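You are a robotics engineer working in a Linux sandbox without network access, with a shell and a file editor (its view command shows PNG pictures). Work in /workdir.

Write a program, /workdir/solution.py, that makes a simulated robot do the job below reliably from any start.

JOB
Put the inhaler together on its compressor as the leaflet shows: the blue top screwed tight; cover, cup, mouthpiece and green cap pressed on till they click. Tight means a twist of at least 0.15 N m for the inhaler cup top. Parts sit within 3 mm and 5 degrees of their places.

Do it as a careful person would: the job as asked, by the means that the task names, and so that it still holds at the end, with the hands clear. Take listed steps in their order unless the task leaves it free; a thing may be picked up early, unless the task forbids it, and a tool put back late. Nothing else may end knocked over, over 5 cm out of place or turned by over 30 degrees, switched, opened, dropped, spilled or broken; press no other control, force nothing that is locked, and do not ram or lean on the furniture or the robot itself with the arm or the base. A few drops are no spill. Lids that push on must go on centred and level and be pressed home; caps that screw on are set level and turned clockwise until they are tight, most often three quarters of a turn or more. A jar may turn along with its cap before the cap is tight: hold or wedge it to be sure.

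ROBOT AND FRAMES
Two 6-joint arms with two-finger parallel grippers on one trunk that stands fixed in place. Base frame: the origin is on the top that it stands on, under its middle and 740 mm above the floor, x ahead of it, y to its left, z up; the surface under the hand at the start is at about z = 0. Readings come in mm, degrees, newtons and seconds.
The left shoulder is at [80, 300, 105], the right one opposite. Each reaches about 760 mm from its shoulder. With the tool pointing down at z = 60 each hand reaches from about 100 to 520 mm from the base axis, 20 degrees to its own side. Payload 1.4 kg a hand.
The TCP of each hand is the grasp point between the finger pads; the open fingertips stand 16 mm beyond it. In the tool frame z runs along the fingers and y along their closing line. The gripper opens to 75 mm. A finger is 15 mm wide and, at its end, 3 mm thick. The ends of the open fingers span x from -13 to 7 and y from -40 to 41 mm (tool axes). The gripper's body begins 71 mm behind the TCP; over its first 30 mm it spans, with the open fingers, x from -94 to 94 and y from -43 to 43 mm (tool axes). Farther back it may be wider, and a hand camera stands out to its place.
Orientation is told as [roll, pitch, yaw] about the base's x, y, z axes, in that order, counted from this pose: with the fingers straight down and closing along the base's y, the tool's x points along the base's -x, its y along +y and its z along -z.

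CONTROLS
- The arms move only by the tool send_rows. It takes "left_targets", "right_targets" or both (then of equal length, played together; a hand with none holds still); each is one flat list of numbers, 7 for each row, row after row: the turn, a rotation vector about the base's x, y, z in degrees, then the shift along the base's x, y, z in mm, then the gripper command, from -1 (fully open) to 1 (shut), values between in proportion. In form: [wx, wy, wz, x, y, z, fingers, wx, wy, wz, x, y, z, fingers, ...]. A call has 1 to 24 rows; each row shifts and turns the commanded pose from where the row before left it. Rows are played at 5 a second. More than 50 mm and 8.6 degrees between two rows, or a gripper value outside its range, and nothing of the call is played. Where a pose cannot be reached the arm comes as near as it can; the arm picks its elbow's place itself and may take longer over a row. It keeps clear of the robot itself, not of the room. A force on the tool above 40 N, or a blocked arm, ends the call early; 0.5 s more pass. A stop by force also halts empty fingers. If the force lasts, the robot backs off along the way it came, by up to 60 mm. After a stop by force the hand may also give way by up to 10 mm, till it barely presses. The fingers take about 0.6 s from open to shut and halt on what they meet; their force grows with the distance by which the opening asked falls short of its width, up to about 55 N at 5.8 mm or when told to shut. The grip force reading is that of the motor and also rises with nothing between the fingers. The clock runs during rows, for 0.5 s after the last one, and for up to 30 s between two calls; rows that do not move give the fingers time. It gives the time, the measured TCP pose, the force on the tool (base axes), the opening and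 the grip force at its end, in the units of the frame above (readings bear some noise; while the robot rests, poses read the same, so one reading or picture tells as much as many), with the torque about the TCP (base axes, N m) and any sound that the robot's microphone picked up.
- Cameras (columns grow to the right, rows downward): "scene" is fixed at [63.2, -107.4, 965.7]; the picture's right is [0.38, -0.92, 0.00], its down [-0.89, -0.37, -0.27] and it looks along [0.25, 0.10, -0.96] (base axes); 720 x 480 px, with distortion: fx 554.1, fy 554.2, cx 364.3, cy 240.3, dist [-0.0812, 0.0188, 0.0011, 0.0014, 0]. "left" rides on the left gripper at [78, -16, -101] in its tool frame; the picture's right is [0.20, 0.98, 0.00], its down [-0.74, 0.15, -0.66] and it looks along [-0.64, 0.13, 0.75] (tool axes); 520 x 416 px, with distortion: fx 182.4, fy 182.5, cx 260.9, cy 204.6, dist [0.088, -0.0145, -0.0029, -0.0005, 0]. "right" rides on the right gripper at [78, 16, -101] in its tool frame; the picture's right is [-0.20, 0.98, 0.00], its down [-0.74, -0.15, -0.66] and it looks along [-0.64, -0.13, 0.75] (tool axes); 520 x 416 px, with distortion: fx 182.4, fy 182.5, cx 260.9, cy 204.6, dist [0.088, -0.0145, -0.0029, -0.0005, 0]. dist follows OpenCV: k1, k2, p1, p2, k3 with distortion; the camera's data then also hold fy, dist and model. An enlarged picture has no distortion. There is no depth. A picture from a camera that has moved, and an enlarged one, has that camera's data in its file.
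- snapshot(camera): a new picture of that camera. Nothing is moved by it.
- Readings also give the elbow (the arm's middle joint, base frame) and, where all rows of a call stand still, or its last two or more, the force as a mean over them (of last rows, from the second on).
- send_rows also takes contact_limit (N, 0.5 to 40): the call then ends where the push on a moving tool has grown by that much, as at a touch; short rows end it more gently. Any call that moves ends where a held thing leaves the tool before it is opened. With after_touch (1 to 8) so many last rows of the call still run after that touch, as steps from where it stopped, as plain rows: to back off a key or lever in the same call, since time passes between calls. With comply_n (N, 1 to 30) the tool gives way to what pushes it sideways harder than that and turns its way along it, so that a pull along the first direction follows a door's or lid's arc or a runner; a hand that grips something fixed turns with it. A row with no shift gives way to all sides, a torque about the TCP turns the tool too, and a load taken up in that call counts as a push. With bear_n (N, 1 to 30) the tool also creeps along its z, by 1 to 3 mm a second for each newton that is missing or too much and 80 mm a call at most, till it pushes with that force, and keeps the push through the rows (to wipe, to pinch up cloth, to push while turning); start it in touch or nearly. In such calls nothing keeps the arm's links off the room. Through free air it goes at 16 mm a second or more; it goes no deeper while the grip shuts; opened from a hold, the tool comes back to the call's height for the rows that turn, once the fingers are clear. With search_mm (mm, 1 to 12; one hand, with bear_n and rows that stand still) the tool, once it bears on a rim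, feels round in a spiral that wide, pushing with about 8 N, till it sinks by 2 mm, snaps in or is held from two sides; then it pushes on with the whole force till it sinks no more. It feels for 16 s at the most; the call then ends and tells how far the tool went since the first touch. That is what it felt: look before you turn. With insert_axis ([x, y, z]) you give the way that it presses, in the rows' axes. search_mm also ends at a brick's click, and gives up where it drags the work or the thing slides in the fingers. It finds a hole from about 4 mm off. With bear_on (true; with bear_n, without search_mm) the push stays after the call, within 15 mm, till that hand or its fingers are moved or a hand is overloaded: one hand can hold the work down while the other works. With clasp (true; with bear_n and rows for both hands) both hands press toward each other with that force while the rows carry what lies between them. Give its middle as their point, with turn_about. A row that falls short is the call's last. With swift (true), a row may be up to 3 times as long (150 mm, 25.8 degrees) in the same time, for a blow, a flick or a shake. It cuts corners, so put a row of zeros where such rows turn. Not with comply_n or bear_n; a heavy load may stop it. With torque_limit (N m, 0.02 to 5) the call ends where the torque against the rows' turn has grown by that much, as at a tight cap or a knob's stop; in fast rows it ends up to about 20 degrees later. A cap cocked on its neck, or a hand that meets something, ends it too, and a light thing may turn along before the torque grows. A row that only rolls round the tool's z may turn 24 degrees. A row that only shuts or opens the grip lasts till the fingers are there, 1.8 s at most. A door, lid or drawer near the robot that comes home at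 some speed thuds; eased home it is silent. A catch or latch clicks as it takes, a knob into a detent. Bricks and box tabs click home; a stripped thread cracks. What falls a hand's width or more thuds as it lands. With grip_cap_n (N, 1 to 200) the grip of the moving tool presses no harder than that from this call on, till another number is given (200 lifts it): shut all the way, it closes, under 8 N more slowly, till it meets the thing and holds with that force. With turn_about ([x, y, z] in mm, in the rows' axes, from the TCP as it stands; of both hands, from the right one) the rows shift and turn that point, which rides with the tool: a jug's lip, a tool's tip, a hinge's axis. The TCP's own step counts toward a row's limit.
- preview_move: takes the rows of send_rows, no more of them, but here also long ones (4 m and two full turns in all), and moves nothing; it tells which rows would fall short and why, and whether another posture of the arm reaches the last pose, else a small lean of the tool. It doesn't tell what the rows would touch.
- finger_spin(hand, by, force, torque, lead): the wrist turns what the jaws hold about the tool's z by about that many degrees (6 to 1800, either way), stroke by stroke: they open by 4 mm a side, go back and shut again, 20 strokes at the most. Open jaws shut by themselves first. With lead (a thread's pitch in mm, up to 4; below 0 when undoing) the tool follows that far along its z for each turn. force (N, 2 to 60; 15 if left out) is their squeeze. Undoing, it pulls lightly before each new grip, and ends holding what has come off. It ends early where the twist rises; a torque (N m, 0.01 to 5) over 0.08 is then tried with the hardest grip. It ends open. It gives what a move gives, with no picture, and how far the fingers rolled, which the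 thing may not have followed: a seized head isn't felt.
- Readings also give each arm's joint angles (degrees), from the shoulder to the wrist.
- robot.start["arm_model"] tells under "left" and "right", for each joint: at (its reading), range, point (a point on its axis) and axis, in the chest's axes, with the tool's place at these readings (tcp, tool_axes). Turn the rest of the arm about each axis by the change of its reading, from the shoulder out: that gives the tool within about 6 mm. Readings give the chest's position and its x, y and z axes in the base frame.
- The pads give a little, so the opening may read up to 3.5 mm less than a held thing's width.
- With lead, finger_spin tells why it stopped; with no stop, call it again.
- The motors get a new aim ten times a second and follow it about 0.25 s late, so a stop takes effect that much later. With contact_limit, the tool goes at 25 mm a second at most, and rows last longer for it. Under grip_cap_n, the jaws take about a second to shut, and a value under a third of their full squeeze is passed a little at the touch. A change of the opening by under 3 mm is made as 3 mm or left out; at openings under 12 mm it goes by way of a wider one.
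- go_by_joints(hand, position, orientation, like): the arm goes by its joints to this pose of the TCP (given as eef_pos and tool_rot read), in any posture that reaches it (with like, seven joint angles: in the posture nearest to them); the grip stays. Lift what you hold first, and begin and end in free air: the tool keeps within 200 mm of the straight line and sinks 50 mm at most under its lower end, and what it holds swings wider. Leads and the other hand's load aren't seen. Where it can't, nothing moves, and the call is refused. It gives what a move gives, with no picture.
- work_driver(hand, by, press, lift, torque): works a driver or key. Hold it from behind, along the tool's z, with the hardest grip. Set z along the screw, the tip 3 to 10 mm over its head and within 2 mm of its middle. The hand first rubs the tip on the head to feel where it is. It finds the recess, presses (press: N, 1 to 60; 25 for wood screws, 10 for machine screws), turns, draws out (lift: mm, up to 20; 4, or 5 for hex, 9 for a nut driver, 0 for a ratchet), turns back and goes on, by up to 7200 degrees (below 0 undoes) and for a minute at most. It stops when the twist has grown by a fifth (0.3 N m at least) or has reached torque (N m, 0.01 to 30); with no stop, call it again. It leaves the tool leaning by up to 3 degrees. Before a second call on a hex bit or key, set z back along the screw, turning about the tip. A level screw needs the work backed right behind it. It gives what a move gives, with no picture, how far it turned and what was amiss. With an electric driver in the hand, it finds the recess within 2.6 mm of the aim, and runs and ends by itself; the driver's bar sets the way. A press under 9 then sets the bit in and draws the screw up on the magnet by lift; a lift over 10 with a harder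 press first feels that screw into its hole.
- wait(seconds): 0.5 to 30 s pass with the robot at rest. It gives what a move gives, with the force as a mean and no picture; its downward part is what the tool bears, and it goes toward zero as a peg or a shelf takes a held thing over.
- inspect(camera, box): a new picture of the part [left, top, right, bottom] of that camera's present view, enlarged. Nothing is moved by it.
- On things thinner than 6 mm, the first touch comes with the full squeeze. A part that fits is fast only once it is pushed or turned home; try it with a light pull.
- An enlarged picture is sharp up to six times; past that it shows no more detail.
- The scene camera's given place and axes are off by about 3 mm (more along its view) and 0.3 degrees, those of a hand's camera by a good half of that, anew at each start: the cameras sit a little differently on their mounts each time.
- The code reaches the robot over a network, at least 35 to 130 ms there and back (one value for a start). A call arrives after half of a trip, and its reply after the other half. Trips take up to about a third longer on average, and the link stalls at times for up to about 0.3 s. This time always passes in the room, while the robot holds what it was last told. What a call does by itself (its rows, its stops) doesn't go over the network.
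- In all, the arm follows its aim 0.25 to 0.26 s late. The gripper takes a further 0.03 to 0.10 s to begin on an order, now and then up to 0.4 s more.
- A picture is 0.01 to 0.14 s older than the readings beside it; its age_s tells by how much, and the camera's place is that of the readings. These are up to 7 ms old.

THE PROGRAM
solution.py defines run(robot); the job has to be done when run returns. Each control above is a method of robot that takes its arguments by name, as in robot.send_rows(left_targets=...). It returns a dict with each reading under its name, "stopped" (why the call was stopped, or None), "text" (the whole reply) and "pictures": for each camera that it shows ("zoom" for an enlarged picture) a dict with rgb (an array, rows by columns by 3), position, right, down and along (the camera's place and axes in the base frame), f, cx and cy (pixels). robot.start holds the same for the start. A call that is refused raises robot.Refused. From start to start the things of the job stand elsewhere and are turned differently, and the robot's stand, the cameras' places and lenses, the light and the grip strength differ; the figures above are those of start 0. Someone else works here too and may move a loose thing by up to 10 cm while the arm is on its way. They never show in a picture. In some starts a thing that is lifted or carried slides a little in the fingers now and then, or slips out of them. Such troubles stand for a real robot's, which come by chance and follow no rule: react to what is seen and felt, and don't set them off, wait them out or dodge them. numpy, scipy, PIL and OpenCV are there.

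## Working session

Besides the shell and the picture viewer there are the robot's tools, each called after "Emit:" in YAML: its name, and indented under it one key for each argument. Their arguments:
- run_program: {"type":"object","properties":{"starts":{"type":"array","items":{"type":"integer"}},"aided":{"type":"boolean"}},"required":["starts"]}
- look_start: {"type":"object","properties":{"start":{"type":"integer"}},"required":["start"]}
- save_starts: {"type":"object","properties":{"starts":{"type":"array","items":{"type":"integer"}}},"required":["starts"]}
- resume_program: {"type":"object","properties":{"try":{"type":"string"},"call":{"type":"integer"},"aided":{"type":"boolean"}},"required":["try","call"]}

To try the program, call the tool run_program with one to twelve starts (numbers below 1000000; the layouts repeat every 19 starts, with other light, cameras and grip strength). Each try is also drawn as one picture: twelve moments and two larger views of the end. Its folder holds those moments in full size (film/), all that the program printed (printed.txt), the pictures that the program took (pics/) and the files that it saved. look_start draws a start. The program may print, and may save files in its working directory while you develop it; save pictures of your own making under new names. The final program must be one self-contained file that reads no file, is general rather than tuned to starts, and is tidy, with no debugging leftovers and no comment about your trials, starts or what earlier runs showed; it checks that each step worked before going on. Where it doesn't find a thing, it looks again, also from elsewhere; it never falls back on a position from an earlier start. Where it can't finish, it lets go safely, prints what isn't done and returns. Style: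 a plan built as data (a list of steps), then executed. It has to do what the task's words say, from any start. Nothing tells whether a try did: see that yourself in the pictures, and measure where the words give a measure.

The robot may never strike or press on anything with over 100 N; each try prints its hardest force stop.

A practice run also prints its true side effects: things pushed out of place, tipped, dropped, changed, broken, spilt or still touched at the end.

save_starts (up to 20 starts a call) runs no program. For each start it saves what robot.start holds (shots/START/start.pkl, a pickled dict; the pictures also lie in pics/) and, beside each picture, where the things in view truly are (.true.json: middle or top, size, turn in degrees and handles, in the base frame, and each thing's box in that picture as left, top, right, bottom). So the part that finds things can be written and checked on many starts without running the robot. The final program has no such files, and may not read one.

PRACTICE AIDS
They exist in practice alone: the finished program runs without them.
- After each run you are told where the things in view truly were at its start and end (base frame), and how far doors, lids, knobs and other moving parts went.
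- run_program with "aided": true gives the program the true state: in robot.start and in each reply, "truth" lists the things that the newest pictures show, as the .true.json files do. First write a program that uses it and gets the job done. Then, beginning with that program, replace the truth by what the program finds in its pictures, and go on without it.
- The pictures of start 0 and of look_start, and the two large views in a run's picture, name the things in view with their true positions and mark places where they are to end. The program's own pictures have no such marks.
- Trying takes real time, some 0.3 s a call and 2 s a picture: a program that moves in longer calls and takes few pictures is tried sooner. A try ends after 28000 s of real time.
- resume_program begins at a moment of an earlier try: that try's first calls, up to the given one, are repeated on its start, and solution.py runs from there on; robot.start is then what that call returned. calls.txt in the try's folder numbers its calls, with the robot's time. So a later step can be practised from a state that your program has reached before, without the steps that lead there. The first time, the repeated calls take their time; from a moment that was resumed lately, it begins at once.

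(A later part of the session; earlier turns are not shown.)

```bash
cd /workdir && cat src/models.py src/find.py
```

```text
# ---------------------------------------------------------------- the things of the job (mm)

MAT, WHITE = np.array([-0.23, -0.34, 0.1, 0.12]), np.array([0.0, 0.0, 0.08, 0.11])
PALE_BLUE = np.array([-0.13, -0.16, 0.07, 0.08])
BOARD_TOP, DECK, SOCKET, SPIGOT = 8.0, 75.6, -45.8, 39.9
BOARD_HALF, MAT_HALF = np.array([265.0, 135.0]), np.array([260.0, 130.0])
PITCH = 3.0
SEATED = 2.8  # a part that is seen no higher over its seat is down
PEG = np.array([161.0, 65.0, 0.0])


def corners(*spans):
    return np.array(list(itertools.product(*spans)), float)


def board_shape():
    (x, y), z = MAT_HALF, BOARD_TOP
    lines = [line for s in (1, -1) for line in (((12 - x, s * y, z), (x - 12, s * y, z), (0, s, 0), BRIGHTER_OUT),
                                                ((s * x, 12 - y, z), (s * x, y - 12, z), (s, 0, 0), BRIGHTER_OUT))]
    return Group([Hull(corners(*np.outer(BOARD_HALF, (-1, 1)), (0, z - 0.3))), Print(lines, spacing=2.0)])


def compressor_shape():
    body = Block((-84.8, -54.8, 10.8), (84.8, 54.8, DECK), 9.0)
    spigot = Lathe([(0, -1, -1), (3.8, -1, -1), (3.8, 0), (3.8, 11.2, 0), (2.0, 13.1, 0), (0, 13.1)])
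    socket = Lathe([(0, -1, -1), (15, -1, -1), (15, 0), (15, 9.3), (14, 10.6), (11, 10.6), (10, 9.3), (10, 0), (0, 0)])
    disc = Print(circles=[(np.array([SPIGOT, 0, DECK]), 21.9, CREASE)])
    return Group([body, disc, (spigot, pose(p=(SPIGOT, 0, DECK))), (socket, pose(p=(SOCKET, 0, DECK)))])


def mouthpiece_shape(colour):
    body = Lathe([(0, 16), (11.4, 16, -1), (11.4, 0), (14.45, 0), (14.45, 38), (11, 38), (11, 45.7), (8.3, 45.7),
                  (8.3, 20, -1), (0, 20)])
    spout = Lathe([(0, 9, -1), (9.05, 9, -1), (9.05, 13, 0), (9, 24.8, 0), (7.05, 40.6, 0), (7.05, 48.5), (7.9, 48.5),
                   (7.9, 51.5), (5.9, 51.5), (5.9, 30, -1), (0, 30)])
    placing = pose(axes(spin(1, -18.0)[:, 0], (0, 1, 0)) @ np.diag([1.3, 1, 1]), (0, 0, 22.5))
    return Group([body, (spout, placing)], colour)


def hand_shape(width):
    """The fingers and the gripper's body, in the tool's frame."""
    sections = ((-5, 6, 16, 2.5), (-19, 7, 0, 5), (-36, 7, -20, 10), (-72, 7, -48, 30), (-95, 7, -56, 30))
    fingers = [Hull([(x, s * (width / 2 + t), z) for back, front, z, thick in pair for x in (back, front)
                     for t in (0, thick)]) for s in (1, -1) for pair in (sections[:3], sections[2:])]
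    return Group(fingers + [Hull(corners((-95, 11), (-70, 70), (-54, -90))), Hull(corners((-75, -12), (-32, 32), (-90, -190)))])


def hand_balls(hand):
    """Spheres that fill the shut fingers, the gripper's body and its camera: middle, radius, finger (1, -1 or 0)."""
    rows = ((14.5, 1.5, (5.5, 0.5, -4.5)), (9, 2, (5, -3, -10)), (2, 2.8, (4.5, -5, -14.5)), (-7, 3.7, (3.5, -9, -21)),
            (-18, 5.5, (1.5, -14, -29)), (-31, 9, (-1, -21, -40)), (-46, 14, (-5, -32, -58)), (-57, 15, (-83,)))
    balls = [(x, s * r, z, r, s) for z, r, xs in rows for x in xs for s in (1, -1)]
    balls += [(x, y, -74, 19, 0) for x in (-5, -42, -79) for y in (-33, 0, 33)]
    balls += [(-44, 0, z, 33, 0) for z in (-105, -135, -165)]
    balls += [(x, -SIDE[hand] * x / 5, -112, 11, 0) for x in (5, 25, 45, 65)] + [(88, -SIDE[hand] * 17, -105, 20, 0)]
    return np.array(balls, float)


HAND_BALLS = {hand: hand_balls(hand) for hand in SIDE}
FINGERTIPS = 30  # so many of the spheres come first
LINK_BALLS = np.array([np.r_[np.eye(6)[k] * (1 - s) + np.eye(6)[k + 1] * s, radius]
                       for k, radius, count in ((1, 46, 6), (2, 46, 6), (3, 40, 2)) for s in np.arange(count) / count])


def hand_middles(hand, T, width):
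    """Where the hand's spheres lie, for one or many tool poses and openings."""
    balls = HAND_BALLS[hand]
    local = balls[:, :3] + np.multiply.outer(np.divide(width, 2), np.outer(balls[:, 4], (0, 1, 0)))
    return local @ np.swapaxes(T[..., :3, :3], -1, -2) + T[..., None, :3, 3]


class Part:
    """A loose part: its shape, where the fingers can hold it and how it sits on the compressor.

    bands: (radius, from, to) of its straight walls; seat: its pose on the compressor; squeeze: the grip (N);
    rests: (turn, height, likelihood) of its ways to lie. Heights over the seat: clear, of what stands there;
    sink, of the rim that takes it; rise, of where it rests before it is pressed or screwed home.
    holes: (radius, height) of a ring of ten holes; looks holds the shape with that ring at a few turns.
    """

    def __init__(self, shape, bands, seat, sink, squeeze, rests, clicks=False, play=14.0, length=0.0, stroke=0,
                 rise=1.0, clear=0.0, holes=None):
        self.shape, self.bands, self.seat, self.sink, self.squeeze = shape, bands, seat, sink, squeeze
        self.round, self.clicks, self.play = isinstance(shape, Lathe), clicks, play
        self.length, self.stroke, self.rise, self.clear = length, stroke, rise, max(clear, sink)
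        self.flips = [np.eye(4)] + [pose(spin(1, 180), UP * length)] * (self.round and length > 0)
        self.points = np.unique(np.vstack(shape.pieces).round(1), axis=0)
        self.rests = [(R, -(self.points @ R[2]).min(), likely) for R, likely in rests]
        self.looks = [Group([shape, ring_of_holes(*holes, a)], shape.colour) for a in (0, 12, 24)] if holes else [shape]


def ring_of_holes(radius, height, first):
    middles = [heading(a) * radius + UP * height for a in range(first, 360, 36)]
    return Print(circles=[(middle, 1.1, BRIGHTER_OUT) for middle in middles], steep=0.33)


def on_deck(x, height, yaw=0.0):
    return pose(spin(2, yaw), (x, 0, DECK + height))


def rests_of(steady, *others):
    return [(spin(1, tilt), 1.0 if tilt in steady else 0.0) for tilt in (*steady, *others)]


PARTS = {
    "filter": Part(Lathe([(0, 0), (8.2, 0), (9.3, 1.3), (9.3, 20.7), (8.2, 22), (0, 22)], np.array([0.08, 0.53, 0.1, 0.17])),
                   [(9.3, 1.5, 20.5)], on_deck(SOCKET, 0), 10.0, 8.0, rests_of((0, 90)), length=22.0),
    "cover": Part(Lathe([(0, 23), (15.5, 23, -1), (15.5, 0), (18.5, 0), (18.5, 22.7), (16.5, 25.9), (0, 25.9)],
                        np.array([-0.035, -0.055, 0.07, 0.1])),
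                  [(18.5, 0, 22.5)], on_deck(SOCKET, 0), 10.0, 25.0, rests_of((0,), 90, 180), clicks=True, clear=22.0),
    "cup": Part(Lathe([(0, 0), (16.7, 0), (18.9, 2), (18.9, 38), (17.2, 38, 0), (17.2, 47, 0), (16.5, 48), (15.5, 48),
                       (15.5, 15, -1), (0, 15)], np.array([-0.07, -0.08, 0.11, 0.17]), clear=True),
                [(18.9, 2, 38)], on_deck(SPIGOT, 0), 13.0, 25.0, rests_of((0, 90), 180), clicks=True, play=22.0),
    "cone": Part(Lathe([(0, 0), (12.7, 0), (12.7, 1, 0), (7.6, 8.2), (7.45, 21, 0), (6, 28.3, 0), (6, 44.7), (5.1, 46), (0, 46)],
                       np.array([0.58, 0.87, 0.25, 0.3])),
                 [(6.0, 29, 44.5)], on_deck(SPIGOT, 16.4), 32.0, 12.0, rests_of((0,), 98.5)),
    "top": Part(Lathe([(0, 12), (18.5, 12, -1), (18.5, 0), (21.8, 0), (21.8, 14), (14.4, 22), (14.4, 26), (11.35, 26), (11.35, 40.4),
                       (10.3, 42.1), (8.8, 42.1), (8.8, 20, -1), (0, 20)], np.array([-0.62, -0.64, 0.27, 0.24])),
                [(21.8, 0, 14), (11.35, 26, 40.4)], on_deck(SPIGOT, 39.4), 9.5, 25.0, rests_of((0,), 90, 110.5, 180), stroke=75, rise=9.0, clear=23.0),
    "mouthpiece": Part(mouthpiece_shape(np.array([0.01, 0.02, 0.08, 0.12])),
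                       [(14.45, 0, 38), (11.0, 38, 45.7)], on_deck(SPIGOT, 65.4, -90), 16.0, 25.0,
                       [(spin(1, 90) @ spin(2, s * 85.3), 1.0) for s in (1, -1)] + rests_of((), 0, 41), clicks=True, play=10.0, length=45.7, rise=7.0),
    "cap": Part(Lathe([(0, 10), (11.3, 10, -1), (11.3, 0), (14.4, 0), (14.4, 10.8), (13.1, 13.2), (0, 13.2)],
                      np.array([-0.7, 0.07, 0.3, 0.22])),
                [(14.4, 0, 10.8)], on_deck(SPIGOT, 103.4), 8.0, 25.0, rests_of((0,), 90, 180), clicks=True,
                holes=(7.37, 13.2)),
}
SHAPES = {
    "board": board_shape(),
    "peg": Lathe([(0, 8, -1), (10, 8, -1), (10, 21, -1), (0, 21)]),
    "plates": Group([Hull(corners((20, 100), (200 * s, 400 * s), (0, 10))) for s in (1, -1)]),
    "compressor": compressor_shape(),
    "leaflet": Hull([(x, y, z) for x in (-230, 230) for y, z in ((-2, 0), (120, 268), (195, 0), (195, 268))]),
    **{name: part.shape for name, part in PARTS.items()},
}


class World:
    """Where the things are believed to be. Parts on their seats follow the compressor.

    handled counts how often each part was taken; shunned lists the tool poses at which the present step went wrong,
    ghosts the sightings that have led nowhere.
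    """

    def __init__(self):
        self.places, self.doubted, self.fitted = {"plates": np.eye(4)}, set(), []
        self.handled, self.shunned, self.ghosts = Counter(), [], []

    def put(self, name, T):
        if name in PARTS:
            points = apply(T, PARTS[name].points)
            T = shifted(T, UP * max(0.0, np.max(BOARD_TOP * (self.inside_board(points) > 3) - points[:, 2]) - 0.7))
        if name == "compressor":
            for part in filter(self.on_seat, PARTS):
                self.places[part] = T @ inv(self.places[name]) @ self.places[part]
                self.doubted |= {part} - set(self.fitted)
        if name == "board":
            self.places["peg"] = T @ pose(p=PEG)
        self.places[name] = T
        self.doubted.discard(name)

    def forget(self, name):
        if name in self.places:
            self.ghosts.append((name, self.places.pop(name)))

    def mistrust(self, name, T):
        """By how much less a sighting counts where earlier ones were given up."""
        return 0.05 * sum(gap(T, P)[0] < 30 for other, P in self.ghosts if other == name)

    def seat(self, name):
        return self.places["compressor"] @ PARTS[name].seat

    def on_seat(self, name):
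        """Whether a part was last seen on its seat, however high and however turned."""
        if name not in self.places or "compressor" not in self.places:
            return False
        x, y, z = apply(inv(self.seat(name)), self.places[name][:3, 3])
        return math.hypot(x, y) < 6 and -6 < z < PARTS[name].sink + 4

    def stands(self, name, high):
        """Whether a part was last seen upright on its seat, and no higher than this."""
        if not self.on_seat(name):
            return False
        off = inv(self.seat(name)) @ self.places[name]
        return math.hypot(*off[:2, 3]) < 3 and off[2, 3] < high and angle(off[:3, 2], UP) < 7

    def yaw_left(self, name, T):
        """By how much a part at pose T has yet to turn clockwise."""
        return 0.0 if PARTS[name].round else wrap(bearing(T[:3, 0]) - bearing(self.seat(name)[:3, 0]))

    def is_home(self, name):
        return self.stands(name, SEATED) and abs(self.yaw_left(name, self.places[name])) < 4

    def righted(self, name):
        """Where a part is. One that stands on its seat is upright and centred, whatever the picture says."""
        T = self.places[name]
        if not self.stands(name, PARTS[name].sink + 3):
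            return T
        seat = self.seat(name)[:3, 3]
        return pose(levelled(T)[:3, :3], seat + UP * max(0.0, T[2, 3] - seat[2]))

    def things(self, skip=()):
        return [(SHAPES[name], T) for name, T in self.places.items() if name not in skip]

    def inside_board(self, point):
        """How far a point lies within the board's outline."""
        return (BOARD_HALF - np.abs(apply(inv(self.places["board"]), point)[..., :2])).min(-1)

    def off_board(self, point):
        """The way from a point out over the board's nearest edge."""
        local = apply(inv(self.places["board"]), point)[:2]
        k = np.argmin(BOARD_HALF - np.abs(local))
        return self.places["board"][:3, k] * np.sign(local[k])

    def level(self, point):
        """The height of what lies under a point."""
        return DECK if point[2] > DECK else BOARD_TOP * np.clip(0.75 + self.inside_board(point) / 20.0, 0, 1)

    def room(self, points, skip=()):
        """Distance from each point to the table and the things on it."""
        room = points[..., 2].copy()
        for shape, T in self.things(skip):
            near = np.sum((points - apply(T, shape.centre)) ** 2, -1) < (shape.radius + 65.0) ** 2
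            room[near] = np.minimum(room[near], shape.depth(apply(inv(T), points[near])))
        return room


# ---------------------------------------------------------------- finding things

CELL = 2.5
TABLE_GRID = np.stack(np.meshgrid(np.arange(40.0, 620.0, CELL), np.arange(-540.0, 540.0, CELL), indexing="ij"), -1)


def from_above(view, z, things=()):
    """The picture's colours laid out on the table's grid at a height, and where it shows that grid."""
    points = np.dstack([TABLE_GRID, np.full(TABLE_GRID.shape[:2], z)])
    coarse = points[::2, ::2]
    seen = view.sees(coarse.reshape(-1, 3), things, 3.0).reshape(coarse.shape[:2])
    return view.sample(view.project(points)), np.kron(seen, np.ones((2, 2), np.float32))


def peaks(score, count, apart):
    """Value, row and column of the highest places of a map."""
    score, found = score.astype(np.float32), []
    for _ in range(count):
        _, value, _, (column, row) = cv2.minMaxLoc(score)
        found.append((value, row, column))
        cv2.circle(score, (column, row), apart, -1e9, -1)
    return found


def best_places(layers, stencil, reach, yaws, count=1):
    """Level poses where maps agree best with a stencil, which gives each map's weights at points of its own frame."""
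    n = int(reach / CELL)
    offsets = np.stack(np.meshgrid(*[np.arange(-n, n + 1) * CELL] * 2, indexing="ij"), -1)
    found = []
    for yaw in yaws:
        weights = stencil(*np.moveaxis(offsets @ spin(2, yaw)[:2, :2], -1, 0))
        score = sum(cv2.filter2D(np.float32(layer), -1, np.float32(w), borderType=cv2.BORDER_CONSTANT)
                    for layer, w in zip(layers, weights))
        found += [(value, pose(spin(2, yaw), (*TABLE_GRID[i, j], 0))) for value, i, j in peaks(score, min(count, 2), 16)]
    best = []
    for _, T in sorted(found, key=lambda f: -f[0]):
        if len(best) < count and all(np.any(np.greater(gap(T, B), (25, 25))) for B in best):
            best.append(T)
    return best


def within(x, y, half):
    return (np.abs(x) < half[0]) & (np.abs(y) < half[1])


def share(mask):
    return mask / mask.sum()


def levelled(T):
    return pose(spin(2, bearing(T[:3, 0])), T[:3, 3] * (1, 1, 0))


def find_board(view):
    """The board's pose and the move that brings the view into agreement with its being level, or None."""
    colours, seen = from_above(view, BOARD_TOP)
    mat = (likeness(colours, MAT * (1, 1, 1.4, 1.4)) - 0.4) * seen
    T, = best_places([mat], lambda x, y: [2.0 * within(x, y, MAT_HALF) - within(x, y, MAT_HALF + 25)], 330,
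                     np.arange(-110, -69, 2.0))
    rough = 1.0 if view.eye[2] > 400 else 3.0
    result = fit([(view, SHAPES["board"], T, 1.0)], motions_of(np.eye(3) * 4 * rough, np.diag([0.3, 0.3, 0.8]) * rough),
                 T[:3, 3], searches=3)
    if result.support < 0.45 or result.count < 50:
        return None
    found = result.move @ T
    return levelled(found), levelled(found) @ inv(found)


def compressor_guesses(view, world):
    """Where a white box with a pale blue disc may stand on the board: white at all its heights, and not so around."""
    def stencil(x, y):
        body, disc = within(x, y, (76, 46)), np.hypot(x - SPIGOT, y) < 21
        rim = within(x, y, (104, 74)) & ~within(x, y, (88, 58))
        return [share(body) - 0.7 * share(rim), 0.5 * share(disc) - 0.5 * share((np.hypot(x - SPIGOT, y) < 36) & ~disc),
                share(body)]

    levels = [from_above(view, z) for z in (18.0, 45.0, DECK)]
    white = np.min([likeness(colours, WHITE * (1, 1, 1.3, 1.3)) * seen + 0.35 * (1 - seen) for colours, seen in levels], 0)
    colours, seen = levels[-1]
    on_board = world.inside_board(np.dstack([TABLE_GRID, 0 * seen])) > -30
    return best_places([white, likeness(colours, PALE_BLUE) * seen, on_board], stencil, 130, range(0, 360, 8), 6)


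def assembly_items(views, world, T):
    """What to fit for the compressor at T with the parts that are on it."""
    members = [("compressor", T, 1.0)] + [(name, T @ PARTS[name].seat, 0.2 if SHAPES[name].clear else 0.6)
                                          for name in world.fitted if name not in ("filter", "cone")]
    return [(view, SHAPES[name], P, weight) for view in views for name, P, weight in members]


def find_leaflet(view, world):
    """The pose of the leaflet's lower edge: where the table's colour gives way to white behind the board."""
    colours, seen = from_above(view, 1.0, world.things(skip=("board", "leaflet")))
    behind = apply(inv(world.places["board"]), np.dstack([TABLE_GRID, 0 * seen]))[..., 1] - BOARD_HALF[1]
    white = (likeness(colours, WHITE * (1, 1, 1.3, 1.3)) - 0.4) * seen * (behind > 4)
    return best_places([white], lambda x, y: [np.sign(y) * within(x, y, (210, 20))], 225, np.arange(-104, -75, 1.5))[0]


def part_spots(view, world, name, height=20.0, count=5):
    """Places on the table, or on the compressor, that look most like a part: round blobs of its colour and size."""
    part = PARTS[name]
    colours, seen = from_above(view, height, world.things(skip=("board", "peg", name)))
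    if height > DECK:
        seen *= world.room(np.dstack([TABLE_GRID, 0 * seen + DECK - 3]), skip=(name,)) < 8
    size = 0.8 * part.bands[0][0] / CELL
    alike = cv2.GaussianBlur(np.float32(likeness(colours, part.shape.colour) * seen), (0, 0), size)
    xx, xy, yy = (cv2.Sobel(alike, -1, 2 - n, n) * size ** 2 / 4 for n in range(3))
    roundness = -(xx + yy) / 2 - np.hypot((xx - yy) / 2, xy)
    return [np.array([*TABLE_GRID[i, j], height]) for value, i, j in peaks(roundness, count, 16) if value > 0.05]


def silhouette(view, shape, T, scale, size):
    mask = np.zeros(size, np.uint8)
    for piece in shape.pieces:
        outline = cv2.convexHull(np.float32((view.project(apply(T, piece)) + 0.5) * scale - 0.5))
        cv2.fillConvexPoly(mask, np.rint(outline * 8).astype(np.int32), 1, shift=3)
    return mask


def fit_resting(view, world, name, T, loose=2.0):
    """Fit a part that lies on the table or the board. Across the board's edge it may lean."""
    part = PARTS[name]
    middle = apply(T, part.shape.centre)
    inside = world.inside_board(apply(T, part.points))
    astride = inside.min() < 2 and inside.max() > -2 or middle[2] > DECK
    upright = abs(T[2, 2]) > 0.7
    turns = list(np.eye(3)[:2] * (7.0 if astride else 0.7))
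    if not (upright and part.round):
        turns += [UP * 2.5 * loose] + ([] if part.round or upright else [T[:3, 2] * 3.0])
    motions = motions_of(np.diag([loose, loose, 2.5 if astride else 1.0]), turns)
    return fit([(view, part.shape, T, 1.0)], motions, middle, world.things(skip=(name,)))


Sighting = namedtuple("Sighting", "T score")


def recognise(view, world, name, spot, guesses=(), reach=30.0):
    """Try a part near a spot in all the ways it can rest; the best of them, with a score from 0 to 1."""
    part = PARTS[name]
    scale = min(1.0, np.linalg.norm(spot - view.eye) / view.f[0] / 0.9)
    alike = cv2.resize(np.float32(likeness(view.features, part.shape.colour)), None, fx=scale, fy=scale,
                       interpolation=cv2.INTER_AREA)
    pixels = (np.indices(alike.shape)[::-1].reshape(2, -1).T + 0.5) / scale - 0.5
    on_level = view.on_level(pixels, spot[2])
    seen = view.sees(on_level, world.things(skip=(name, "board", "peg"))).reshape(alike.shape)
    alike = np.where(seen, alike, np.float32(0.3))
    allowed = (np.linalg.norm(on_level - spot, axis=1) < reach).reshape(alike.shape)

    def stencil(T):
        inner = silhouette(view, part.shape, T, scale, alike.shape)
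        band = cv2.dilate(inner, np.ones((9, 9), np.uint8)) - inner
        return np.float32(inner / max(inner.sum(), 1) - 0.7 * band / max(band.sum(), 1))

    starts = [(T, 1.0) for T in guesses]
    for R, height, likely in part.rests:
        tries = []
        for yaw in range(0, 360, 360 if part.round and abs(R[2, 2]) > 0.99 else 12):
            T = pose(spin(2, yaw) @ R, UP * (height + world.level(spot)))
            T = shifted(T, (spot - apply(T, part.shape.centre)) * (1, 1, 0))
            middle = apply(T, part.shape.centre)
            weights = stencil(T)
            anchor = np.rint((view.project(middle) + 0.5) * scale - 0.5).astype(int)
            x, y, w, h = cv2.boundingRect(np.uint8(weights != 0))
            if not (x <= anchor[0] < x + w and y <= anchor[1] < y + h):
                continue
            score = cv2.filter2D(alike, -1, weights[y:y + h, x:x + w], anchor=tuple((anchor - (x, y)).tolist()))
            value, row, column = peaks(np.where(allowed, score, -1), 1, 1)[0]
            uv = view.project(middle) + ((column, row) - anchor) / scale
            lift = world.level(view.on_level(uv, middle[2])) - world.level(spot)
            tries.append((value, shifted(T, view.on_level(uv, middle[2] + lift) - middle)))
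        kept = []
        for _, T in sorted(tries, key=lambda t: -t[0]):
            if len(kept) < (4 if part.shape.clear else 2) and all(gap(T, K)[1] > 30 for K in kept):
                kept.append(T)
        starts += [(T, likely) for T in kept]
        if kept and R[2, 2] > 0.99 and abs(world.inside_board(kept[0][:3, 3])) < part.shape.radius:
            starts.append((turned(kept[0], np.cross(UP, world.off_board(spot)) * 16, apply(kept[0], part.shape.centre)), likely))
    best = Sighting(None, 0.0)
    for T, likely in starts:
        result = fit_resting(view, world, name, T)
        T = result.move @ T
        points = apply(T, part.points)
        shown = view.sees(points, world.things(skip=(name, "board", "peg"))).mean()
        score = 0.7 * result.support + 0.4 * np.sum(alike * stencil(T)) - 0.08 * (1 - likely)
        score *= min(1.0, 0.3 + shown)
        if score > best.score:
            best = Sighting(T, score)
    return best
```

```bash
cd /workdir && cat src/plan.py
```

```text
# ---------------------------------------------------------------- planning holds and ways

STANDOFF, HOVER, GAPE, FULL_PUSH = 42.0, 12.0, 12.0, 24.0
FINGER_ENDS = np.array([(7.0, 0, 16), (-6.0, 0, 16)])
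STEP = 15
TURNS = pose(spin(2, np.arange(0.0, 360.0, STEP)))


def dislike(value, needed, ample):
    """Nothing where a margin is ample, rising steeply to where it is just enough, and endless below that."""
    lack = np.clip((ample - value) / (ample - needed), 0, 1)
    return np.where(value < needed, np.inf, lack ** 2 + 3 * lack ** 8)


def pad_margin(points):
    """How far points in the tool's frame lie within the outline of the finger pads."""
    x, z = points[..., 0], points[..., 2]
    return np.min([7 - x, 16 - z, (x + 19 - 0.875 * z) / 1.33, z + 12], 0)


Holds = namedtuple("Holds", "name tools widths costs")


@functools.cache
def holds_of(name):
    """The ways to hold a part across its axis. tools[k, turn] are in the part's frame."""
    part = PARTS[name]
    found, stoutest = [], max(band[0] for band in part.bands)
    for (radius, low, high), lean in itertools.product(part.bands, range(-170, 181, 10)):
        R, wall = tool_axes(0, lean), np.outer(np.arange(low + 0.5, high - 0.5, 0.5), UP)
        for height in np.arange(low - 12, high + 16, np.clip((high - low) / 12, 1.0, 3.0 if part.round else 1.5)):
            tcps = corners(np.arange(-14, 15.0), [0], [height])
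            touch = np.min([np.clip((pad_margin((wall - tcps[:, None] + UP * off) @ R) - 0.5) / 4, 0, 1).sum(1) * 0.5
                            for off in (-1.5, 1.5)], 0)
            beyond = ((tcps[:, None] + FINGER_ENDS @ R.T)[..., 0] * np.sign(lean)).max(1)
            touch *= (beyond < 0.73 * stoutest) | (abs(R[0, 2]) < 0.6)
            k = np.argmax(np.minimum(touch, 13) - 0.12 * np.abs(tcps[:, 0] + 3 * R[0, 0]))
            if touch[k] > 1.0:
                found.append((pose(R, tcps[k]), 2 * radius, 1.5 * dislike(touch[k], 0.0, 11.0)))
    for s, beyond in itertools.product((1, -1) if part.length else (), (0.45 * stoutest, 0.7 * stoutest)):
        found.append((pose(axes((1, 0, 0), (0, s, 0)), (beyond - 16, 0, part.length / 2)), part.length, 1.0))
    tools, widths, costs = map(np.array, zip(*found))
    tools, costs = TURNS @ tools[:, None], costs[:, None]

    def room(opened, off=0.0):
        middles = hand_middles("left", tools[:, :1] if part.round else tools, widths[:, None] + opened)
        return (part.shape.depth(middles + UP * off) - HAND_BALLS["left"][:, 3]).min(-1) + np.zeros(len(TURNS))

    costs = costs + np.where((room(0.0) < -0.3) | (room(part.play) < 1.5), np.inf, 0.0)
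    costs += 0.8 * sum(np.minimum(room(0.0, off), room(0.0, -off)) < -0.3 for off in (1.0, 2.0))
    costs += 0.0 if part.round else dislike(room(part.play), 0.5, 4.5)
    usable = np.isfinite(costs).any(1)
    return Holds(name, tools[usable], widths[usable], costs[usable])


def holds_with(held):
    """The ways to hold a part, and as the last of them the way that it is held now."""
    name, tools, widths, costs = holds_of(held.name)
    now = np.where(PARTS[name].round | (np.arange(len(TURNS)) == 0), 6.0, np.inf)
    return Holds(name, np.vstack([tools, [TURNS @ inv(held.grip)]]), np.r_[widths, held.width], np.vstack([costs, now]))


def robot_room(arm, points):
    """Distance from points to the robot's pole, its feet and its other arm."""
    other = arm.rig.arms[OTHER[arm.hand]]
    T, joints, _ = chain(other.hand, other.q)
    rods = [(np.zeros(3), UP * 1000, 30), (np.zeros(3), UP, 55), *((foot * (1, 1, 0), foot, 45) for foot in FOOT.values()),
            (joints[1], joints[2], 48), (joints[2], joints[3], 48), (joints[3], joints[4], 45),
            (joints[4], apply(T, (-35, 0, -70)), 62), (apply(T, (-20, 0, -70)), apply(T, (0, 0, -10)), 45),
            (joints[4], apply(T, (88, 0, -105)), 38)]
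    return np.min([off_segment(points, a, b) - radius for a, b, radius in rods], 0)


def clearance(world, arm, q, width, skip=()):
    """The room left round the fingertips and round the rest of the arm, for many postures."""
    T, joints, _ = chain(arm.hand, q + arm.error[:6])
    hand, links = hand_middles(arm.hand, T, width) + arm.error[6:], LINK_BALLS[6:, :6] @ joints
    radii = np.r_[HAND_BALLS[arm.hand][:, 3], LINK_BALLS[6:, 6]]
    room = world.room(np.concatenate([hand, links], -2), skip) - radii
    own = np.minimum(robot_room(arm, hand[:, FINGERTIPS - 2:]), off_segment(hand[:, FINGERTIPS - 2:], joints[:, None, 1], joints[:, None, 2]) - 45)
    own = np.concatenate([own, robot_room(arm, links[:, 3:]) - 10], 1) - np.r_[radii[FINGERTIPS - 2:-8], radii[-5:]]
    return room[:, :FINGERTIPS].min(1), np.minimum(room[:, FINGERTIPS:].min(1), own.min(1) - 8)


def camera_height(tool):
    return tool[..., 2, :] @ (78.0, 0.0, -101.0, 1.0)


def lift_for(world, name, P):
    """How far a part at pose P has to be lifted to come free."""
    x, y, z = apply(inv(world.seat(name)), P[:3, 3])
    return max(25.0, PARTS[name].clear + HOVER - z) if math.hypot(x, y) < 15 and z > -15 else 25.0


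def strain(world, arm, holds, P, costs, lift):
    """The costs of the holds, grown by how awkward each is for a part at pose P; endless where the arm can't."""
    name, part = holds.name, PARTS[holds.name]
    tools = P @ holds.tools
    slope = np.abs(tools[..., 2, 1])
    cost = np.where((slope < 0.45) & (tools[..., 2, 2] < 0.1), costs + 8 * slope ** 2, np.inf)

    def add(judge):
        live = np.isfinite(cost)
        if live.any():
            cost[live] += judge(tools[live], np.broadcast_to(holds.widths[:, None], live.shape)[live])

    def reach(T, _):
        q = arm.joints_at(T)
        postures = np.array([q, arm.joints_at(backed(T, STANDOFF)), arm.joints_at(shifted(T, UP * lift))])
        bend = np.maximum(postures[..., 2] - JOINT_LOW[2], 0)
        spare = np.minimum(joint_room(postures) + [[0], [2], [2]], bend ** 2 / 110).min(0)
        if arm.held or world.shunned:  # then what is barely in reach has to do
            spare = np.maximum(spare, 2.5 * (spare > 0.5))
        toll = dislike(spare, 2.5, 14.0) + 0.4 * (1 + T[:, 2, 2])
        if P[2, 3] > DECK - 6:
            eye = camera_height(T) - DECK
            toll += dislike(eye, -70.0, 30.0) + 1.2 * np.clip((15 - eye) / 30, 0, 1)
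        for failed in world.shunned:
            alike = np.clip((np.einsum("nij,ij->n", T[:, :3, :3], failed[:3, :3]) - 2.6) / 0.4, 0, 1)
            toll += 1.2 * alike * (np.linalg.norm(T[:, :3, 3] - failed[:3, 3], axis=1) < 90)
        return toll

    def room(opened, back, needed):
        def judge(T, width):
            tips, rest = clearance(world, arm, arm.joints_at(backed(T, back)), np.minimum(width + opened, 75), (name,))
            return (dislike(tips, needed, needed + 6.0) + dislike(rest, 2.5, 24.0)) / 2
        return judge

    for judge in (reach, room(part.play, 0.0, -0.5), room(0.0 if arm.held else -2.5, 0.0, -0.5),
                  room(part.play, STANDOFF / 2, 1.5), room(part.play + GAPE, STANDOFF, 1.5)):
        add(judge)
    return cost


def push_strain(arm, tools):
    """How hard it is for the soft joints to press straight down with the tool at these poses."""
    q = arm.joints_at(tools)
    lead = lead_for(arm.hand, q, -UP * FULL_PUSH)
    most = np.abs(lead).max(-1)
    return dislike(joint_room(q + lead), -6.0, 8.0) + dislike(38 - most, 0.0, 30.0) + most / 40


def swept(cost, steps):
    """The worst that each hold meets while its part is turned clockwise on its seat by some steps."""
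    return np.max([np.roll(cost, k, -1) for k in range(steps + 1)], 0)


def free_spots(world, name, count=4):
    """Roomy, flat places for setting a part down on its way."""
    grid = corners(np.arange(170.0, 430.0, 10.0), np.arange(-260.0, 261.0, 10.0), [0]).reshape(26, 53, 3)
    room = np.min([np.minimum(SHAPES[n].depth(apply(inv(T), grid + UP * 20)), 90) for n, T in world.places.items()
                   if n not in (name, "board", "plates")], 0)
    score = np.where(np.abs(world.inside_board(grid)) > PARTS[name].shape.radius + 8, room, 0)
    spots = [grid[i, j] for value, i, j in peaks(score - 0.06 * np.abs(grid[..., 1]), count, 9) if value > 35]
    return [spot + UP * world.level(spot) for spot in spots]


class Move(namedtuple("Move", "arm width start pick goal final sweep", defaults=[0.0])):
    """A part goes from start to goal, taken with the tool at pick. final: no further hold is needed."""

    def has_slid(self, far=7.0, wide=10.0):
        """Whether the part sits otherwise in the fingers than this move counts on."""
        held = self.arm.held
        return self.final and held.unseen or np.any(np.greater(gap(inv(held.grip), inv(self.start) @ self.pick), (far, wide)))


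def table_stops(world, name, rests):
    """The poses in which a part may be set down on its way, in these ways to lie."""
    part = PARTS[name]
    for spot, (R, height, _) in itertools.product(free_spots(world, name), rests):
        for yaw in range(0, 360, 360 if part.round and abs(R[2, 2]) > 0.99 else 45):
            P = pose(spin(2, yaw) @ R, spot + UP * height)
            yield shifted(P, (spot - apply(P, part.shape.centre)) * (1, 1, 0))


def plan_drop(world, arm):
    """A move that gets a held part out of the hand: as low, and as near to a way to rest, as the hand can bring it."""
    held, part = arm.held, PARTS[arm.held.name]
    yaws, leans, spots = np.int_(corners(range(-180, 180, 30), range(-30, 91, 3), range(4))).T
    spots = np.resize(free_spots(world, held.name), (4, 3))[spots]
    tools, width = pose(tool_axes(yaws, leans)), held.width + part.play
    ups = (tools @ held.grip)[:, 2]
    part_low = (ups[:, :3] @ part.points.T).min(1) + ups[:, 3]
    hand_low = (hand_middles(arm.hand, tools, width)[..., 2] - HAND_BALLS[arm.hand][:, 3]).min(1) - 3.0
    tools = shifted(tools, spots - np.outer(np.minimum(part_low, hand_low), UP))
    tilts = [np.abs(np.arccos(np.clip(ups[:, 2], -1, 1)) - math.acos(R[2, 2])) if part.round
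             else np.arccos(np.clip(ups[:, :3] @ R[2], -1, 1)) for R, _, steady in part.rests if steady]
    q = arm.joints_at(tools)
    spare = np.minimum(joint_room(q), joint_room(arm.joints_at(backed(tools, STANDOFF))))
    cost = (np.maximum(part_low - hand_low, 0) / 3 + 4 * np.min(tilts, 0) + dislike(spare, 0.0, 20.0)
            + dislike(clearance(world, arm, q, width)[1], 0.0, 30.0))
    if not np.isfinite(cost.min()):
        raise Setback(f"no room to put the {held.name} down")
    return Move(arm, held.width, arm.tool @ held.grip, arm.tool, tools[cost.argmin()] @ held.grip, False)


def plan_move(world, arms, name):
    """The first move of the best series that takes a part to its seat, if need be with stops for a new hold.

    The part may arrive turned any way; the less it has to turn clockwise afterwards, the better.
    """
    holder = next((a for a, arm in enumerate(arms) if arm.held), None)
    if holder is not None and arms[holder].held.unseen:
        return plan_drop(world, arms[holder])
    holds = holds_of(name) if holder is None else holds_with(arms[holder].held)
    part, stop_cost = PARTS[name], 3.0 + world.handled[name] / 2
    steps = np.arange(len(TURNS))
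    turning = np.where(steps < 23, steps / 10, 0.3) * (not part.round)

    def strains(P, costs=holds.costs):
        return np.array([strain(world, arm, holds, P, costs, lift_for(world, name, P)) for arm in arms])

    def merged(cost):
        return cost.min(-1, keepdims=True) if part.round else cost

    if holder is None:
        starts = [world.righted(name) @ flip for flip in part.flips]
        tables = [strains(P) for P in starts]
    else:
        starts, tables = [arms[holder].tool @ arms[holder].held.grip], [np.full((len(arms), *holds.costs.shape), np.inf)]
        tables[0][holder, -1, 0] = 0.0
    stations, seat = starts + [world.seat(name)], len(starts)
    arrival = swept(strains(stations[seat], 0.0), part.stroke // STEP)
    if part.clicks and part.round:
        arrival += [push_strain(arm, stations[seat] @ holds.tools) for arm in arms]
    tables.append(holds.costs + np.min([np.roll(arrival, -k, -1) + turning[k] for k in steps], 0))
    taking, fitting = merged(np.min(tables[:seat], 0)), merged(tables[seat])
    steady, others = ([rest for rest in part.rests if rest[2] == likely] for likely in (1.0, 0.0))
    for rests, bearable in (([], taking.min() + fitting.min() + 2 * stop_cost), (steady, np.inf), (others, np.inf)):
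        stations += table_stops(world, name, rests)
        tables += [strains(P) for P in stations[len(tables):]]
        flat = np.array([merged(table).ravel() for table in tables])
        legs = np.array([(row + flat).min(1) for row in flat]) + stop_cost
        left, following = dijkstra(np.where(np.isfinite(legs), legs, 0), indices=seat, return_predecessors=True)
        if left[:seat].min() < bearable:
            break
    start = np.argmin(left[:seat])
    to = following[start]
    if to < seat and holder is not None:
        return plan_drop(world, arms[holder])
    if to < seat:
        world.forget(name)
        raise Setback(f"no way to take the {name} to its place")
    a, k, both = np.unravel_index(np.argmin(flat[start] + flat[to]), fitting.shape)
    first, last = (tables[s][a, k].argmin() if part.round else both for s in (start, to))
    if to == seat:
        last = np.argmin(arrival[a, k] + np.roll(turning, first))
    pick, place = stations[start] @ holds.tools[k, first], stations[to] @ holds.tools[k, last]
    goal = place @ inv(pick) @ stations[start]
    return Move(arms[a], holds.widths[k], stations[start], pick, goal, to == seat)


def plan_turn(world, arms, name):
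    """A hold from above on a part that stands on its seat, for the first of the strokes that turn it clockwise.

    For a part that clicks, the push counts as one more step after the last turn.
    """
    part, holds, P = PARTS[name], holds_of(name), world.righted(name)
    if not world.stands(name, part.sink + 3):
        raise Setback(f"the {name} sits askew")
    way = 195.0 if part.stroke else (world.yaw_left(name, P) + 20) % 360 - 20
    needed = max(0, math.ceil((way - 4) / STEP))
    stout = np.where(np.isclose(holds.widths, 2 * part.bands[0][0]), 0.0, np.inf)[:, None]
    home = pose(P[:3, :3], world.seat(name)[:3, 3])
    strains = np.array([strain(world, arm, holds, home, stout, part.sink) for arm in arms])
    pushing = np.roll([push_strain(arm, home @ holds.tools) for arm in arms], needed, -1)
    own, last = holds.costs + 2.5 * part.clicks * (1 + holds.tools[..., 2, 2]), needed + part.clicks

    def costs(begin, end):
        return own + np.roll(swept(strains, min(end, needed) - begin), begin, -1) + (pushing if end > needed else 0)

    to_come = 0.35 * np.arange(last, -1, -1.0)
    for begin in () if part.stroke else range(last - 1, 0, -1):
        to_come[begin] = 2.0 + min(costs(begin, end).min() + to_come[end] for end in range(begin + 1, last + 1))
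    total, steps = min((costs(0, end).min() + to_come[end], end) for end in range(1, last + 1))
    if not np.isfinite(total):
        raise Setback(f"no way to take hold of the {name} on its seat")
    a, k, first = np.unravel_index(np.argmin(costs(0, steps)), strains.shape)
    sweep = STEP * steps if steps < needed else way
    return Move(arms[a], holds.widths[k], P, P @ holds.tools[k, first], turned(P, -UP * sweep, P[:3, 3]),
                steps == last, sweep)


def route(world, arm, goal, wanted=22.0):
    """Corners of a way through free air to a posture, with whatever the hand holds."""
    start, skip = arm.q, (arm.held.name,) if arm.held else ()
    weights = np.array([1.3, 1.2, 1.0, 0.7, 0.6, 0.4])
    if joint_room(goal) < -1.5:
        raise Setback(f"out of the {arm.hand} arm's reach")

    def room(q):
        tips, rest = clearance(world, arm, q, arm.width if not arm.held else arm.held.width, skip)
        if arm.held:
            T = arm.tool_at(q) @ arm.held.grip
            points = PARTS[arm.held.name].points[::4] @ np.swapaxes(T[:, :3, :3], 1, 2) + T[:, None, :3, 3]
            tips = np.minimum(tips, world.room(points, skip).min(1))
        return np.min([tips, rest, arm.tool_at(q)[:, 2, 3] - 75], 0)

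    ends = np.array([start, goal])
    end_room, end_places = room(ends), arm.tool_at(ends)[:, :3, 3]

    def free(q):
        away = np.linalg.norm(arm.tool_at(q)[:, None, :3, 3] - end_places, axis=-1)
        return room(q) >= np.minimum(wanted, (end_room - 3.0 + wanted / 60 * np.maximum(away - 8, 0)).min(1))

    rng = np.random.default_rng(1)
    nodes = start + (goal - start) * rng.choice([0, 0, 0.25, 0.5, 0.75, 1, 1], (500, 1))
    nodes = nodes + rng.normal(size=nodes.shape) * rng.choice([6, 14, 28], (500, 1)) - (0, 8, 4, 4, 0, 0)
    nodes = np.vstack([arm.joints_at(shifted(arm.tool_at(ends), UP * rise)) for rise in (30, 60, 100)] + [nodes])
    nodes = np.clip(nodes, JOINT_LOW + 3, JOINT_HIGH - 3)
    nodes = np.vstack([ends, nodes[free(nodes)][:160]])
    lengths = np.linalg.norm((nodes[:, None] - nodes) * weights, axis=-1) + 12.0
    checked = set()
    for _ in range(400):
        _, following = dijkstra(lengths, indices=1, return_predecessors=True)
        path = [0]
        while path[-1] > 1 or len(path) == 1:
            path.append(following[path[-1]])
        if path[-1] < 0:
            break
        for a, b in zip(path, path[1:]):
            if (a, b) not in checked and not free(np.linspace(nodes[a], nodes[b], int(lengths[a, b] / 1.5))).all():
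                lengths[a, b] = lengths[b, a] = 0
                break
            checked.add((a, b))
        else:
            return nodes[path[1:]]
    if wanted > 5:
        return route(world, arm, goal, wanted / 2)
    raise Setback(f"no free way for the {arm.hand} arm")
```

```bash
cd /workdir && cat src/eyes.py
```

```text
# ---------------------------------------------------------------- looking

FOUND, SURE = 0.45, 0.55
FINDING_ORDER = ("cone", "cap", "top", "filter", "mouthpiece", "cover", "cup")
WORK_AREA = corners(range(125, 500, 25), range(-425, 426, 25), (20, 70))


def robot_screen(hand, q, width=75.0):
    T, joints, _ = chain(hand, q)
    middles = np.vstack([hand_middles(hand, T, width), LINK_BALLS[:, :6] @ joints, FOOT[hand], FOOT[hand] - 60 * UP])
    return Balls(np.column_stack([middles, np.r_[HAND_BALLS[hand][:, 3], LINK_BALLS[:, 6], 50, 45]])), np.eye(4)


def around(point, reach):
    return point + corners(*[(-reach, reach)] * 3)


def nearest_turn(P, like):
    """A round part's pose, turned about its own axis to be most like another."""
    return pose(swing(like[:3, 2], P[:3, 2]) @ like[:3, :3], P[:3, 3])


class Eyes:
    """Takes pictures, and from them keeps the world and the arms' errors up to date."""

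    def __init__(self, rig, world):
        self.rig, self.world, self.hunches = rig, world, {}
        self.lenses = {camera: View(pic) for camera, pic in rig.robot.start["pictures"].items()}
        self.casts = {camera: np.zeros(3, np.float32) for camera in self.lenses}
        self.mounts = {hand: inv(arm.told) @ self.lenses[hand].told for hand, arm in rig.arms.items()}

    def view(self, camera, points=None):
        """A new picture, enlarged on some points if they are given."""
        lens = self.place(camera, self.lenses[camera])
        view = View(self.rig.picture(camera, None if points is None else lens.box(points)), self.casts[camera])
        if camera in SIDE:
            self.rig.arms[camera].told = view.told @ inv(self.mounts[camera])
        return self.place(camera, view)

    def place(self, camera, view):
        """Give a view its best known pose, and the parts of the robot that stand before it."""
        arms = self.rig.arms
        view.T = arms[camera].tool @ self.mounts[camera] if camera in arms else self.lenses[camera].T
        view.screens = [(hand_shape(arm.read("opening")), arm.tool) for arm in arms.values()]
        view.screens += [robot_screen(hand, arm.q, arm.read("opening")) for hand, arm in arms.items() if hand != camera]
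        return view

    def obstacles(self, skip=()):
        """What may hide an edge: the things that stand about, and those in the hands."""
        held = [(SHAPES[arm.held.name], arm.tool @ arm.held.grip) for arm in self.rig.arms.values()
                if arm.held and arm.held.name not in skip]
        return self.world.things(skip=(*skip, "board", "leaflet", "plates")) + held

    def balance(self, camera, view):
        """Learn a camera's colour cast from the mat on the board."""
        points = apply(self.world.places["board"], corners(range(-240, 241, 12), range(-112, 113, 12), [BOARD_TOP]))
        colours = view.sample(view.project(points)[None])[0] + self.casts[camera]
        mat = view.sees(points, self.obstacles(), 6.0) & (likeness(colours, MAT * (1, 1, 2, 2)) > 0.4)
        if mat.sum() > 40:
            cast = np.float32([0, *(np.median(colours[mat, 1:], 0) - MAT[:2])])
            view.features += self.casts[camera] - cast
            self.casts[camera] = cast

    def correct(self, arm, items, others, pivot, noise, enough=0.4, sign=-1.0):
        """Learn an arm's error from things that its camera sees (sign -1), or that it holds (sign 1)."""
        rates = np.vstack([joint_rates(arm.hand, arm.q, pivot), np.eye(3, 6)]).T
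        sight = np.r_[unit(pivot - items[0][0].eye), 0, 0, 0]
        noise = np.diag(np.repeat(noise, 3)) ** 2 + np.outer(sight, sight) * (0.005 * math.dist(pivot, items[0][0].eye)) ** 2
        spread = rates @ arm.doubt @ rates.T + noise
        sizes, ways = np.linalg.eigh(spread)
        starts = corners(*[(0, -1.4, 1.4) if k >= 4 and size > 45 else [0] for k, size in enumerate(sizes)])
        result = max((fit(items, (ways * np.sqrt(sizes)).T, pivot, others, 3, start) for start in starts),
                     key=lambda result: result.evidence)
        if result.support < enough or result.count < 25:
            return False
        gain = arm.doubt @ rates.T @ np.linalg.inv(spread)
        arm.error = arm.error + sign * gain @ np.r_[apply(result.move, pivot) - pivot, turn_of(result.move[:3, :3])]
        arm.doubt = arm.doubt - gain @ (spread - result.spread) @ gain.T
        return True

    def get_bearings(self, arm):
        """A wide picture from the hand, set right by the things in it."""
        world, view = self.world, self.view(arm.hand)
        loose = [name for name in ("board", *PARTS) if name in world.places and name not in (*world.fitted, "cup")]
        items = [(view, SHAPES[name], world.places[name], 1.0 if name == "board" else 0.5) for name in loose]
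        items += assembly_items([view], world, world.places["compressor"]) if "compressor" in world.places else []
        others = self.obstacles(skip=(*loose, "compressor", *world.fitted))
        for _ in range(2):
            if self.correct(arm, items, others, apply(arm.tool, (0, 0, STANDOFF)), (1.2, 0.3)):
                break
            arm.doubt = arm.doubt + 3 * DRIFT
        self.balance(arm.hand, self.place(arm.hand, view))
        return view

    def sight_assembly(self, arm, name, points):
        """Set an arm right by the compressor, with a close picture of some points. Gives that picture."""
        world = self.world
        views = [self.get_bearings(arm), self.view(arm.hand, points())]
        if arm.held:
            self.check_grip(arm, views[1])
        items = assembly_items(views, world, world.places["compressor"])
        pivot = world.seat(name)[:3, 3] + UP * PARTS[name].sink
        if not self.correct(arm, items, self.obstacles(skip=("compressor", *world.fitted)), pivot, (0.2, 0.2), 0.3):
            world.doubted.add("compressor")
            raise Setback("the compressor isn't where it was")
        return self.place(arm.hand, views[1])

    def overview(self, points):
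        """The scene camera's picture of the compressor and some points, set right by the compressor; or None."""
        T = self.world.places["compressor"]
        view = self.view("scene", np.vstack([apply(T, corners((-88, 88), (-58, 58), [DECK])), points]))
        result = fit(assembly_items([view], self.world, T), motions_of(np.diag([2, 2, 0.3]), [UP]), T[:3, 3],
                     self.obstacles(skip=("compressor", *self.world.fitted)))
        view.T = inv(result.move) @ view.T
        return view if result.support > 0.55 - 0.02 * len(self.world.fitted) and result.count > 40 else None

    def sight_seat(self, arm, name):
        """Bring the known places of a held part and of its seat into agreement with the pictures."""
        def held():
            return apply(arm.tool @ arm.held.grip, PARTS[name].points)

        self.sight_assembly(arm, name, lambda: np.vstack([held(), around(self.world.seat(name)[:3, 3], 18)]))
        view = self.overview(held())
        if view and view.sees(held()).mean() > 0.5:
            T = arm.tool @ arm.held.grip
            self.correct(arm, [(view, SHAPES[name], T, 1.0)], self.obstacles(skip=(name,)), T[:3, 3], (0.6, 0.8), sign=1.0)

    def check_grip(self, arm, view=None):
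        """See how the part sits between the fingers; it may have slid along them or swung round."""
        name, part, tool = arm.held.name, PARTS[arm.held.name], arm.tool
        arm.check_hold()
        T, tcp, (x, y, z) = tool @ arm.held.grip, tool[:3, 3], tool[:3, :3].T

        def tried(view, P, slide):
            spins = [] if isinstance(part.looks[0], Lathe) else [P[:3, 2] * 4.0 * slide]
            motions = motions_of([x * 2.2 * slide, y * 1.2, z * 2.2 * slide], [x * 1.2, y * 5.0 * slide, z * 1.2, *spins])
            result = max((fit([(view, look, P, 1.0)], motions, tcp, self.obstacles(skip=(name,))) for look in part.looks),
                         key=lambda result: result.support)
            return result._replace(move=nearest_turn(result.move @ P, P) if part.round else result.move @ P)

        view = view or self.view(arm.hand, apply(T, part.points * 1.3))
        best, slid = tried(view, T, 1.0), tried(view, T, 3.0)
        best = slid if slid.support > best.support + 0.07 else best
        if best.support < 0.35 and not arm.held.seated:
            view = self.view(arm.hand, around(tcp + 8 * z, part.shape.radius + 8))
            starts = [shifted(turned(T, y * swung, tcp), z * out) for swung in range(-90, 91, 18) for out in (0, 7)]
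            slid = max((tried(view, P, 1.6) for P in starts), key=lambda result: result.evidence)
            best = slid if slid.support > max(best.support + 0.12, 0.33) else best
        unseen = best.support < 0.2 and not arm.held.seated and self.world.handled[name] < 4
        arm.held = arm.held._replace(grip=inv(tool) @ (best.move if best.support > 0.25 else T), unseen=unseen)

    def check_part(self, arm, name):
        """Look closely at a part that the hand is about to take; False if it should be in sight and isn't."""
        if self.world.on_seat(name):
            self.check_seat(arm, name)
            return True
        self.get_bearings(arm)
        part, T = PARTS[name], self.world.places[name]
        spot = apply(T, part.shape.centre)
        for reach in (0.0, 25.0):
            view = self.view(arm.hand, around(spot, part.shape.radius + reach))
            sighting = recognise(view, self.world, name, spot, [T], 20.0 + reach)
            if sighting.score > FOUND:
                break
        else:
            hidden = view.sees(apply(T, part.points), self.obstacles(skip=(name, "compressor"))).mean() < 0.3
            if not hidden:
                self.world.forget(name)
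            return hidden
        found = max((sighting.T @ flip for flip in part.flips), key=lambda P: P[:3, 2] @ T[:3, 2])
        self.world.put(name, nearest_turn(found, T) if part.round else found)
        return True

    def find_on_seat(self, views, name, like=None):
        """Look for a part on its seat or just above it: first how high it stands, then which way it faces."""
        part, seat = PARTS[name], self.world.seat(name)
        like = seat if like is None else pose(levelled(like)[:3, :3], seat[:3, 3])
        motions = motions_of(np.diag([1.0, 1.0, 2.5]), list(np.eye(3)[:2] * 3.0) + ([] if part.round else [UP * 6.0]))

        def tried(T):
            result = fit([(view, part.shape, T, 1.0) for view in views], motions, T[:3, 3], self.obstacles(skip=(name,)))
            return result._replace(move=result.move @ T)

        def score(result):
            return result.support * min(1.0, result.count / 20) - 0.003 * max(0.0, result.move[2, 3] - seat[2, 3])

        best = max((tried(shifted(like, UP * rise)) for rise in np.arange(0, part.sink + 1, 5.0)), key=score)
        if not part.round:
            others = [tried(pose((like @ T)[:3, :3], best.move[:3, 3])) for T in TURNS[1:]]
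            best = max([best] + others, key=lambda result: result.evidence + 2.0 * (gap(result.move, like)[1] < 12))
        if part.round and self.rig.clicks and score(best) < 0.35:  # the click tells more than a faint picture
            return Sighting(like, SURE)
        return Sighting(best.move if score(best) > 0.25 else None, score(best))

    def check_seat(self, arm, name):
        """Look how a part sits on the compressor, held or let go."""
        world, part = self.world, PARTS[name]
        points = apply(world.seat(name), part.points)
        points = np.vstack([points - UP * 12, points + UP * 12])
        close = self.sight_assembly(arm, name, lambda: points)
        like = arm.tool @ arm.held.grip if arm.held else world.places.get(name)
        T = self.find_on_seat([close], name, like).T if part.round else None
        if T is None:
            T = self.find_on_seat(list(filter(None, [close, self.overview(points)])), name, like).T
        if T is None:
            world.forget(name)
            raise Setback(f"the {name} isn't on its seat")
        if arm.held:
            arm.held = arm.held._replace(grip=inv(arm.tool) @ T)
        else:
            world.put(name, T)

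    def survey(self, camera, names):
        """Look for things from where a camera stands."""
        world, arm = self.world, self.rig.arms.get(camera)
        wide = self.get_bearings(arm) if arm and "board" in world.places else self.view(camera)
        if "board" not in world.places:
            found = find_board(wide)
            if not found:
                return
            world.put("board", found[0])
            self.lenses[camera].T = wide.T = found[1] @ wide.T
            self.balance(camera, wide)
        if "compressor" in names:
            self.find_compressor(camera, wide)
        if "compressor" in world.places:
            if "leaflet" not in world.places:
                world.put("leaflet", find_leaflet(wide, world))
            for name in [name for name in FINDING_ORDER if name in names]:
                self.find_part(camera, wide, name)

    def find_compressor(self, camera, wide):
        world, fits = self.world, []
        guesses = [T for name, T in world.places.items() if name == "compressor"] + compressor_guesses(wide, world)
        for middle in guesses[:1 + ("compressor" in world.places)]:
            view = self.view(camera, apply(middle, corners((-110, 110), (-80, 80), (0, 90 + 15 * len(world.fitted)))))
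            for T in guesses:
                result = fit(assembly_items([view], world, T), motions_of(np.diag([6, 6, 0.5]), [UP * 5]), T[:3, 3], searches=3)
                T = levelled(result.move @ T)
                fits.append((result, T, view.sees(apply(T, corners((SOCKET, SPIGOT), (-10, 10), [DECK + 5]))).all()))
        most = max(result.count for result, _, _ in fits) + 1
        score, T, whole = max(((result.support * min(1.0, 0.3 + result.count / most), T, whole)
                               for result, T, whole in fits), key=lambda f: f[0])
        if score > 0.5 - 0.03 * len(world.fitted) and whole:
            world.put("compressor", T)

    def find_part(self, camera, wide, name):
        """Put a part where it is seen for sure; of weaker sightings the best is kept as a hunch."""
        world = self.world

        def sightings():
            if name in world.handled:
                T, score = self.find_on_seat([self.view(camera, around(world.seat(name)[:3, 3] + UP * 20, 42))], name)
                yield T, score + 0.15
            for height in (20.0, DECK + 12) if name in world.handled else (20.0,):
                for spot in part_spots(wide, world, name, height):
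                    yield recognise(self.view(camera, around(spot, 42)), world, name, spot)

        best = self.hunches.pop(name, Sighting(None, FOUND - 0.03))
        for T, score in sightings():
            if T is not None:
                best = max(best, Sighting(T, score - world.mistrust(name, T)), key=lambda sighting: sighting.score)
            if best.score > SURE + 0.03:
                break
        if best.score > SURE:
            world.put(name, best.T)
        elif best.T is not None:
            self.hunches[name] = best
```

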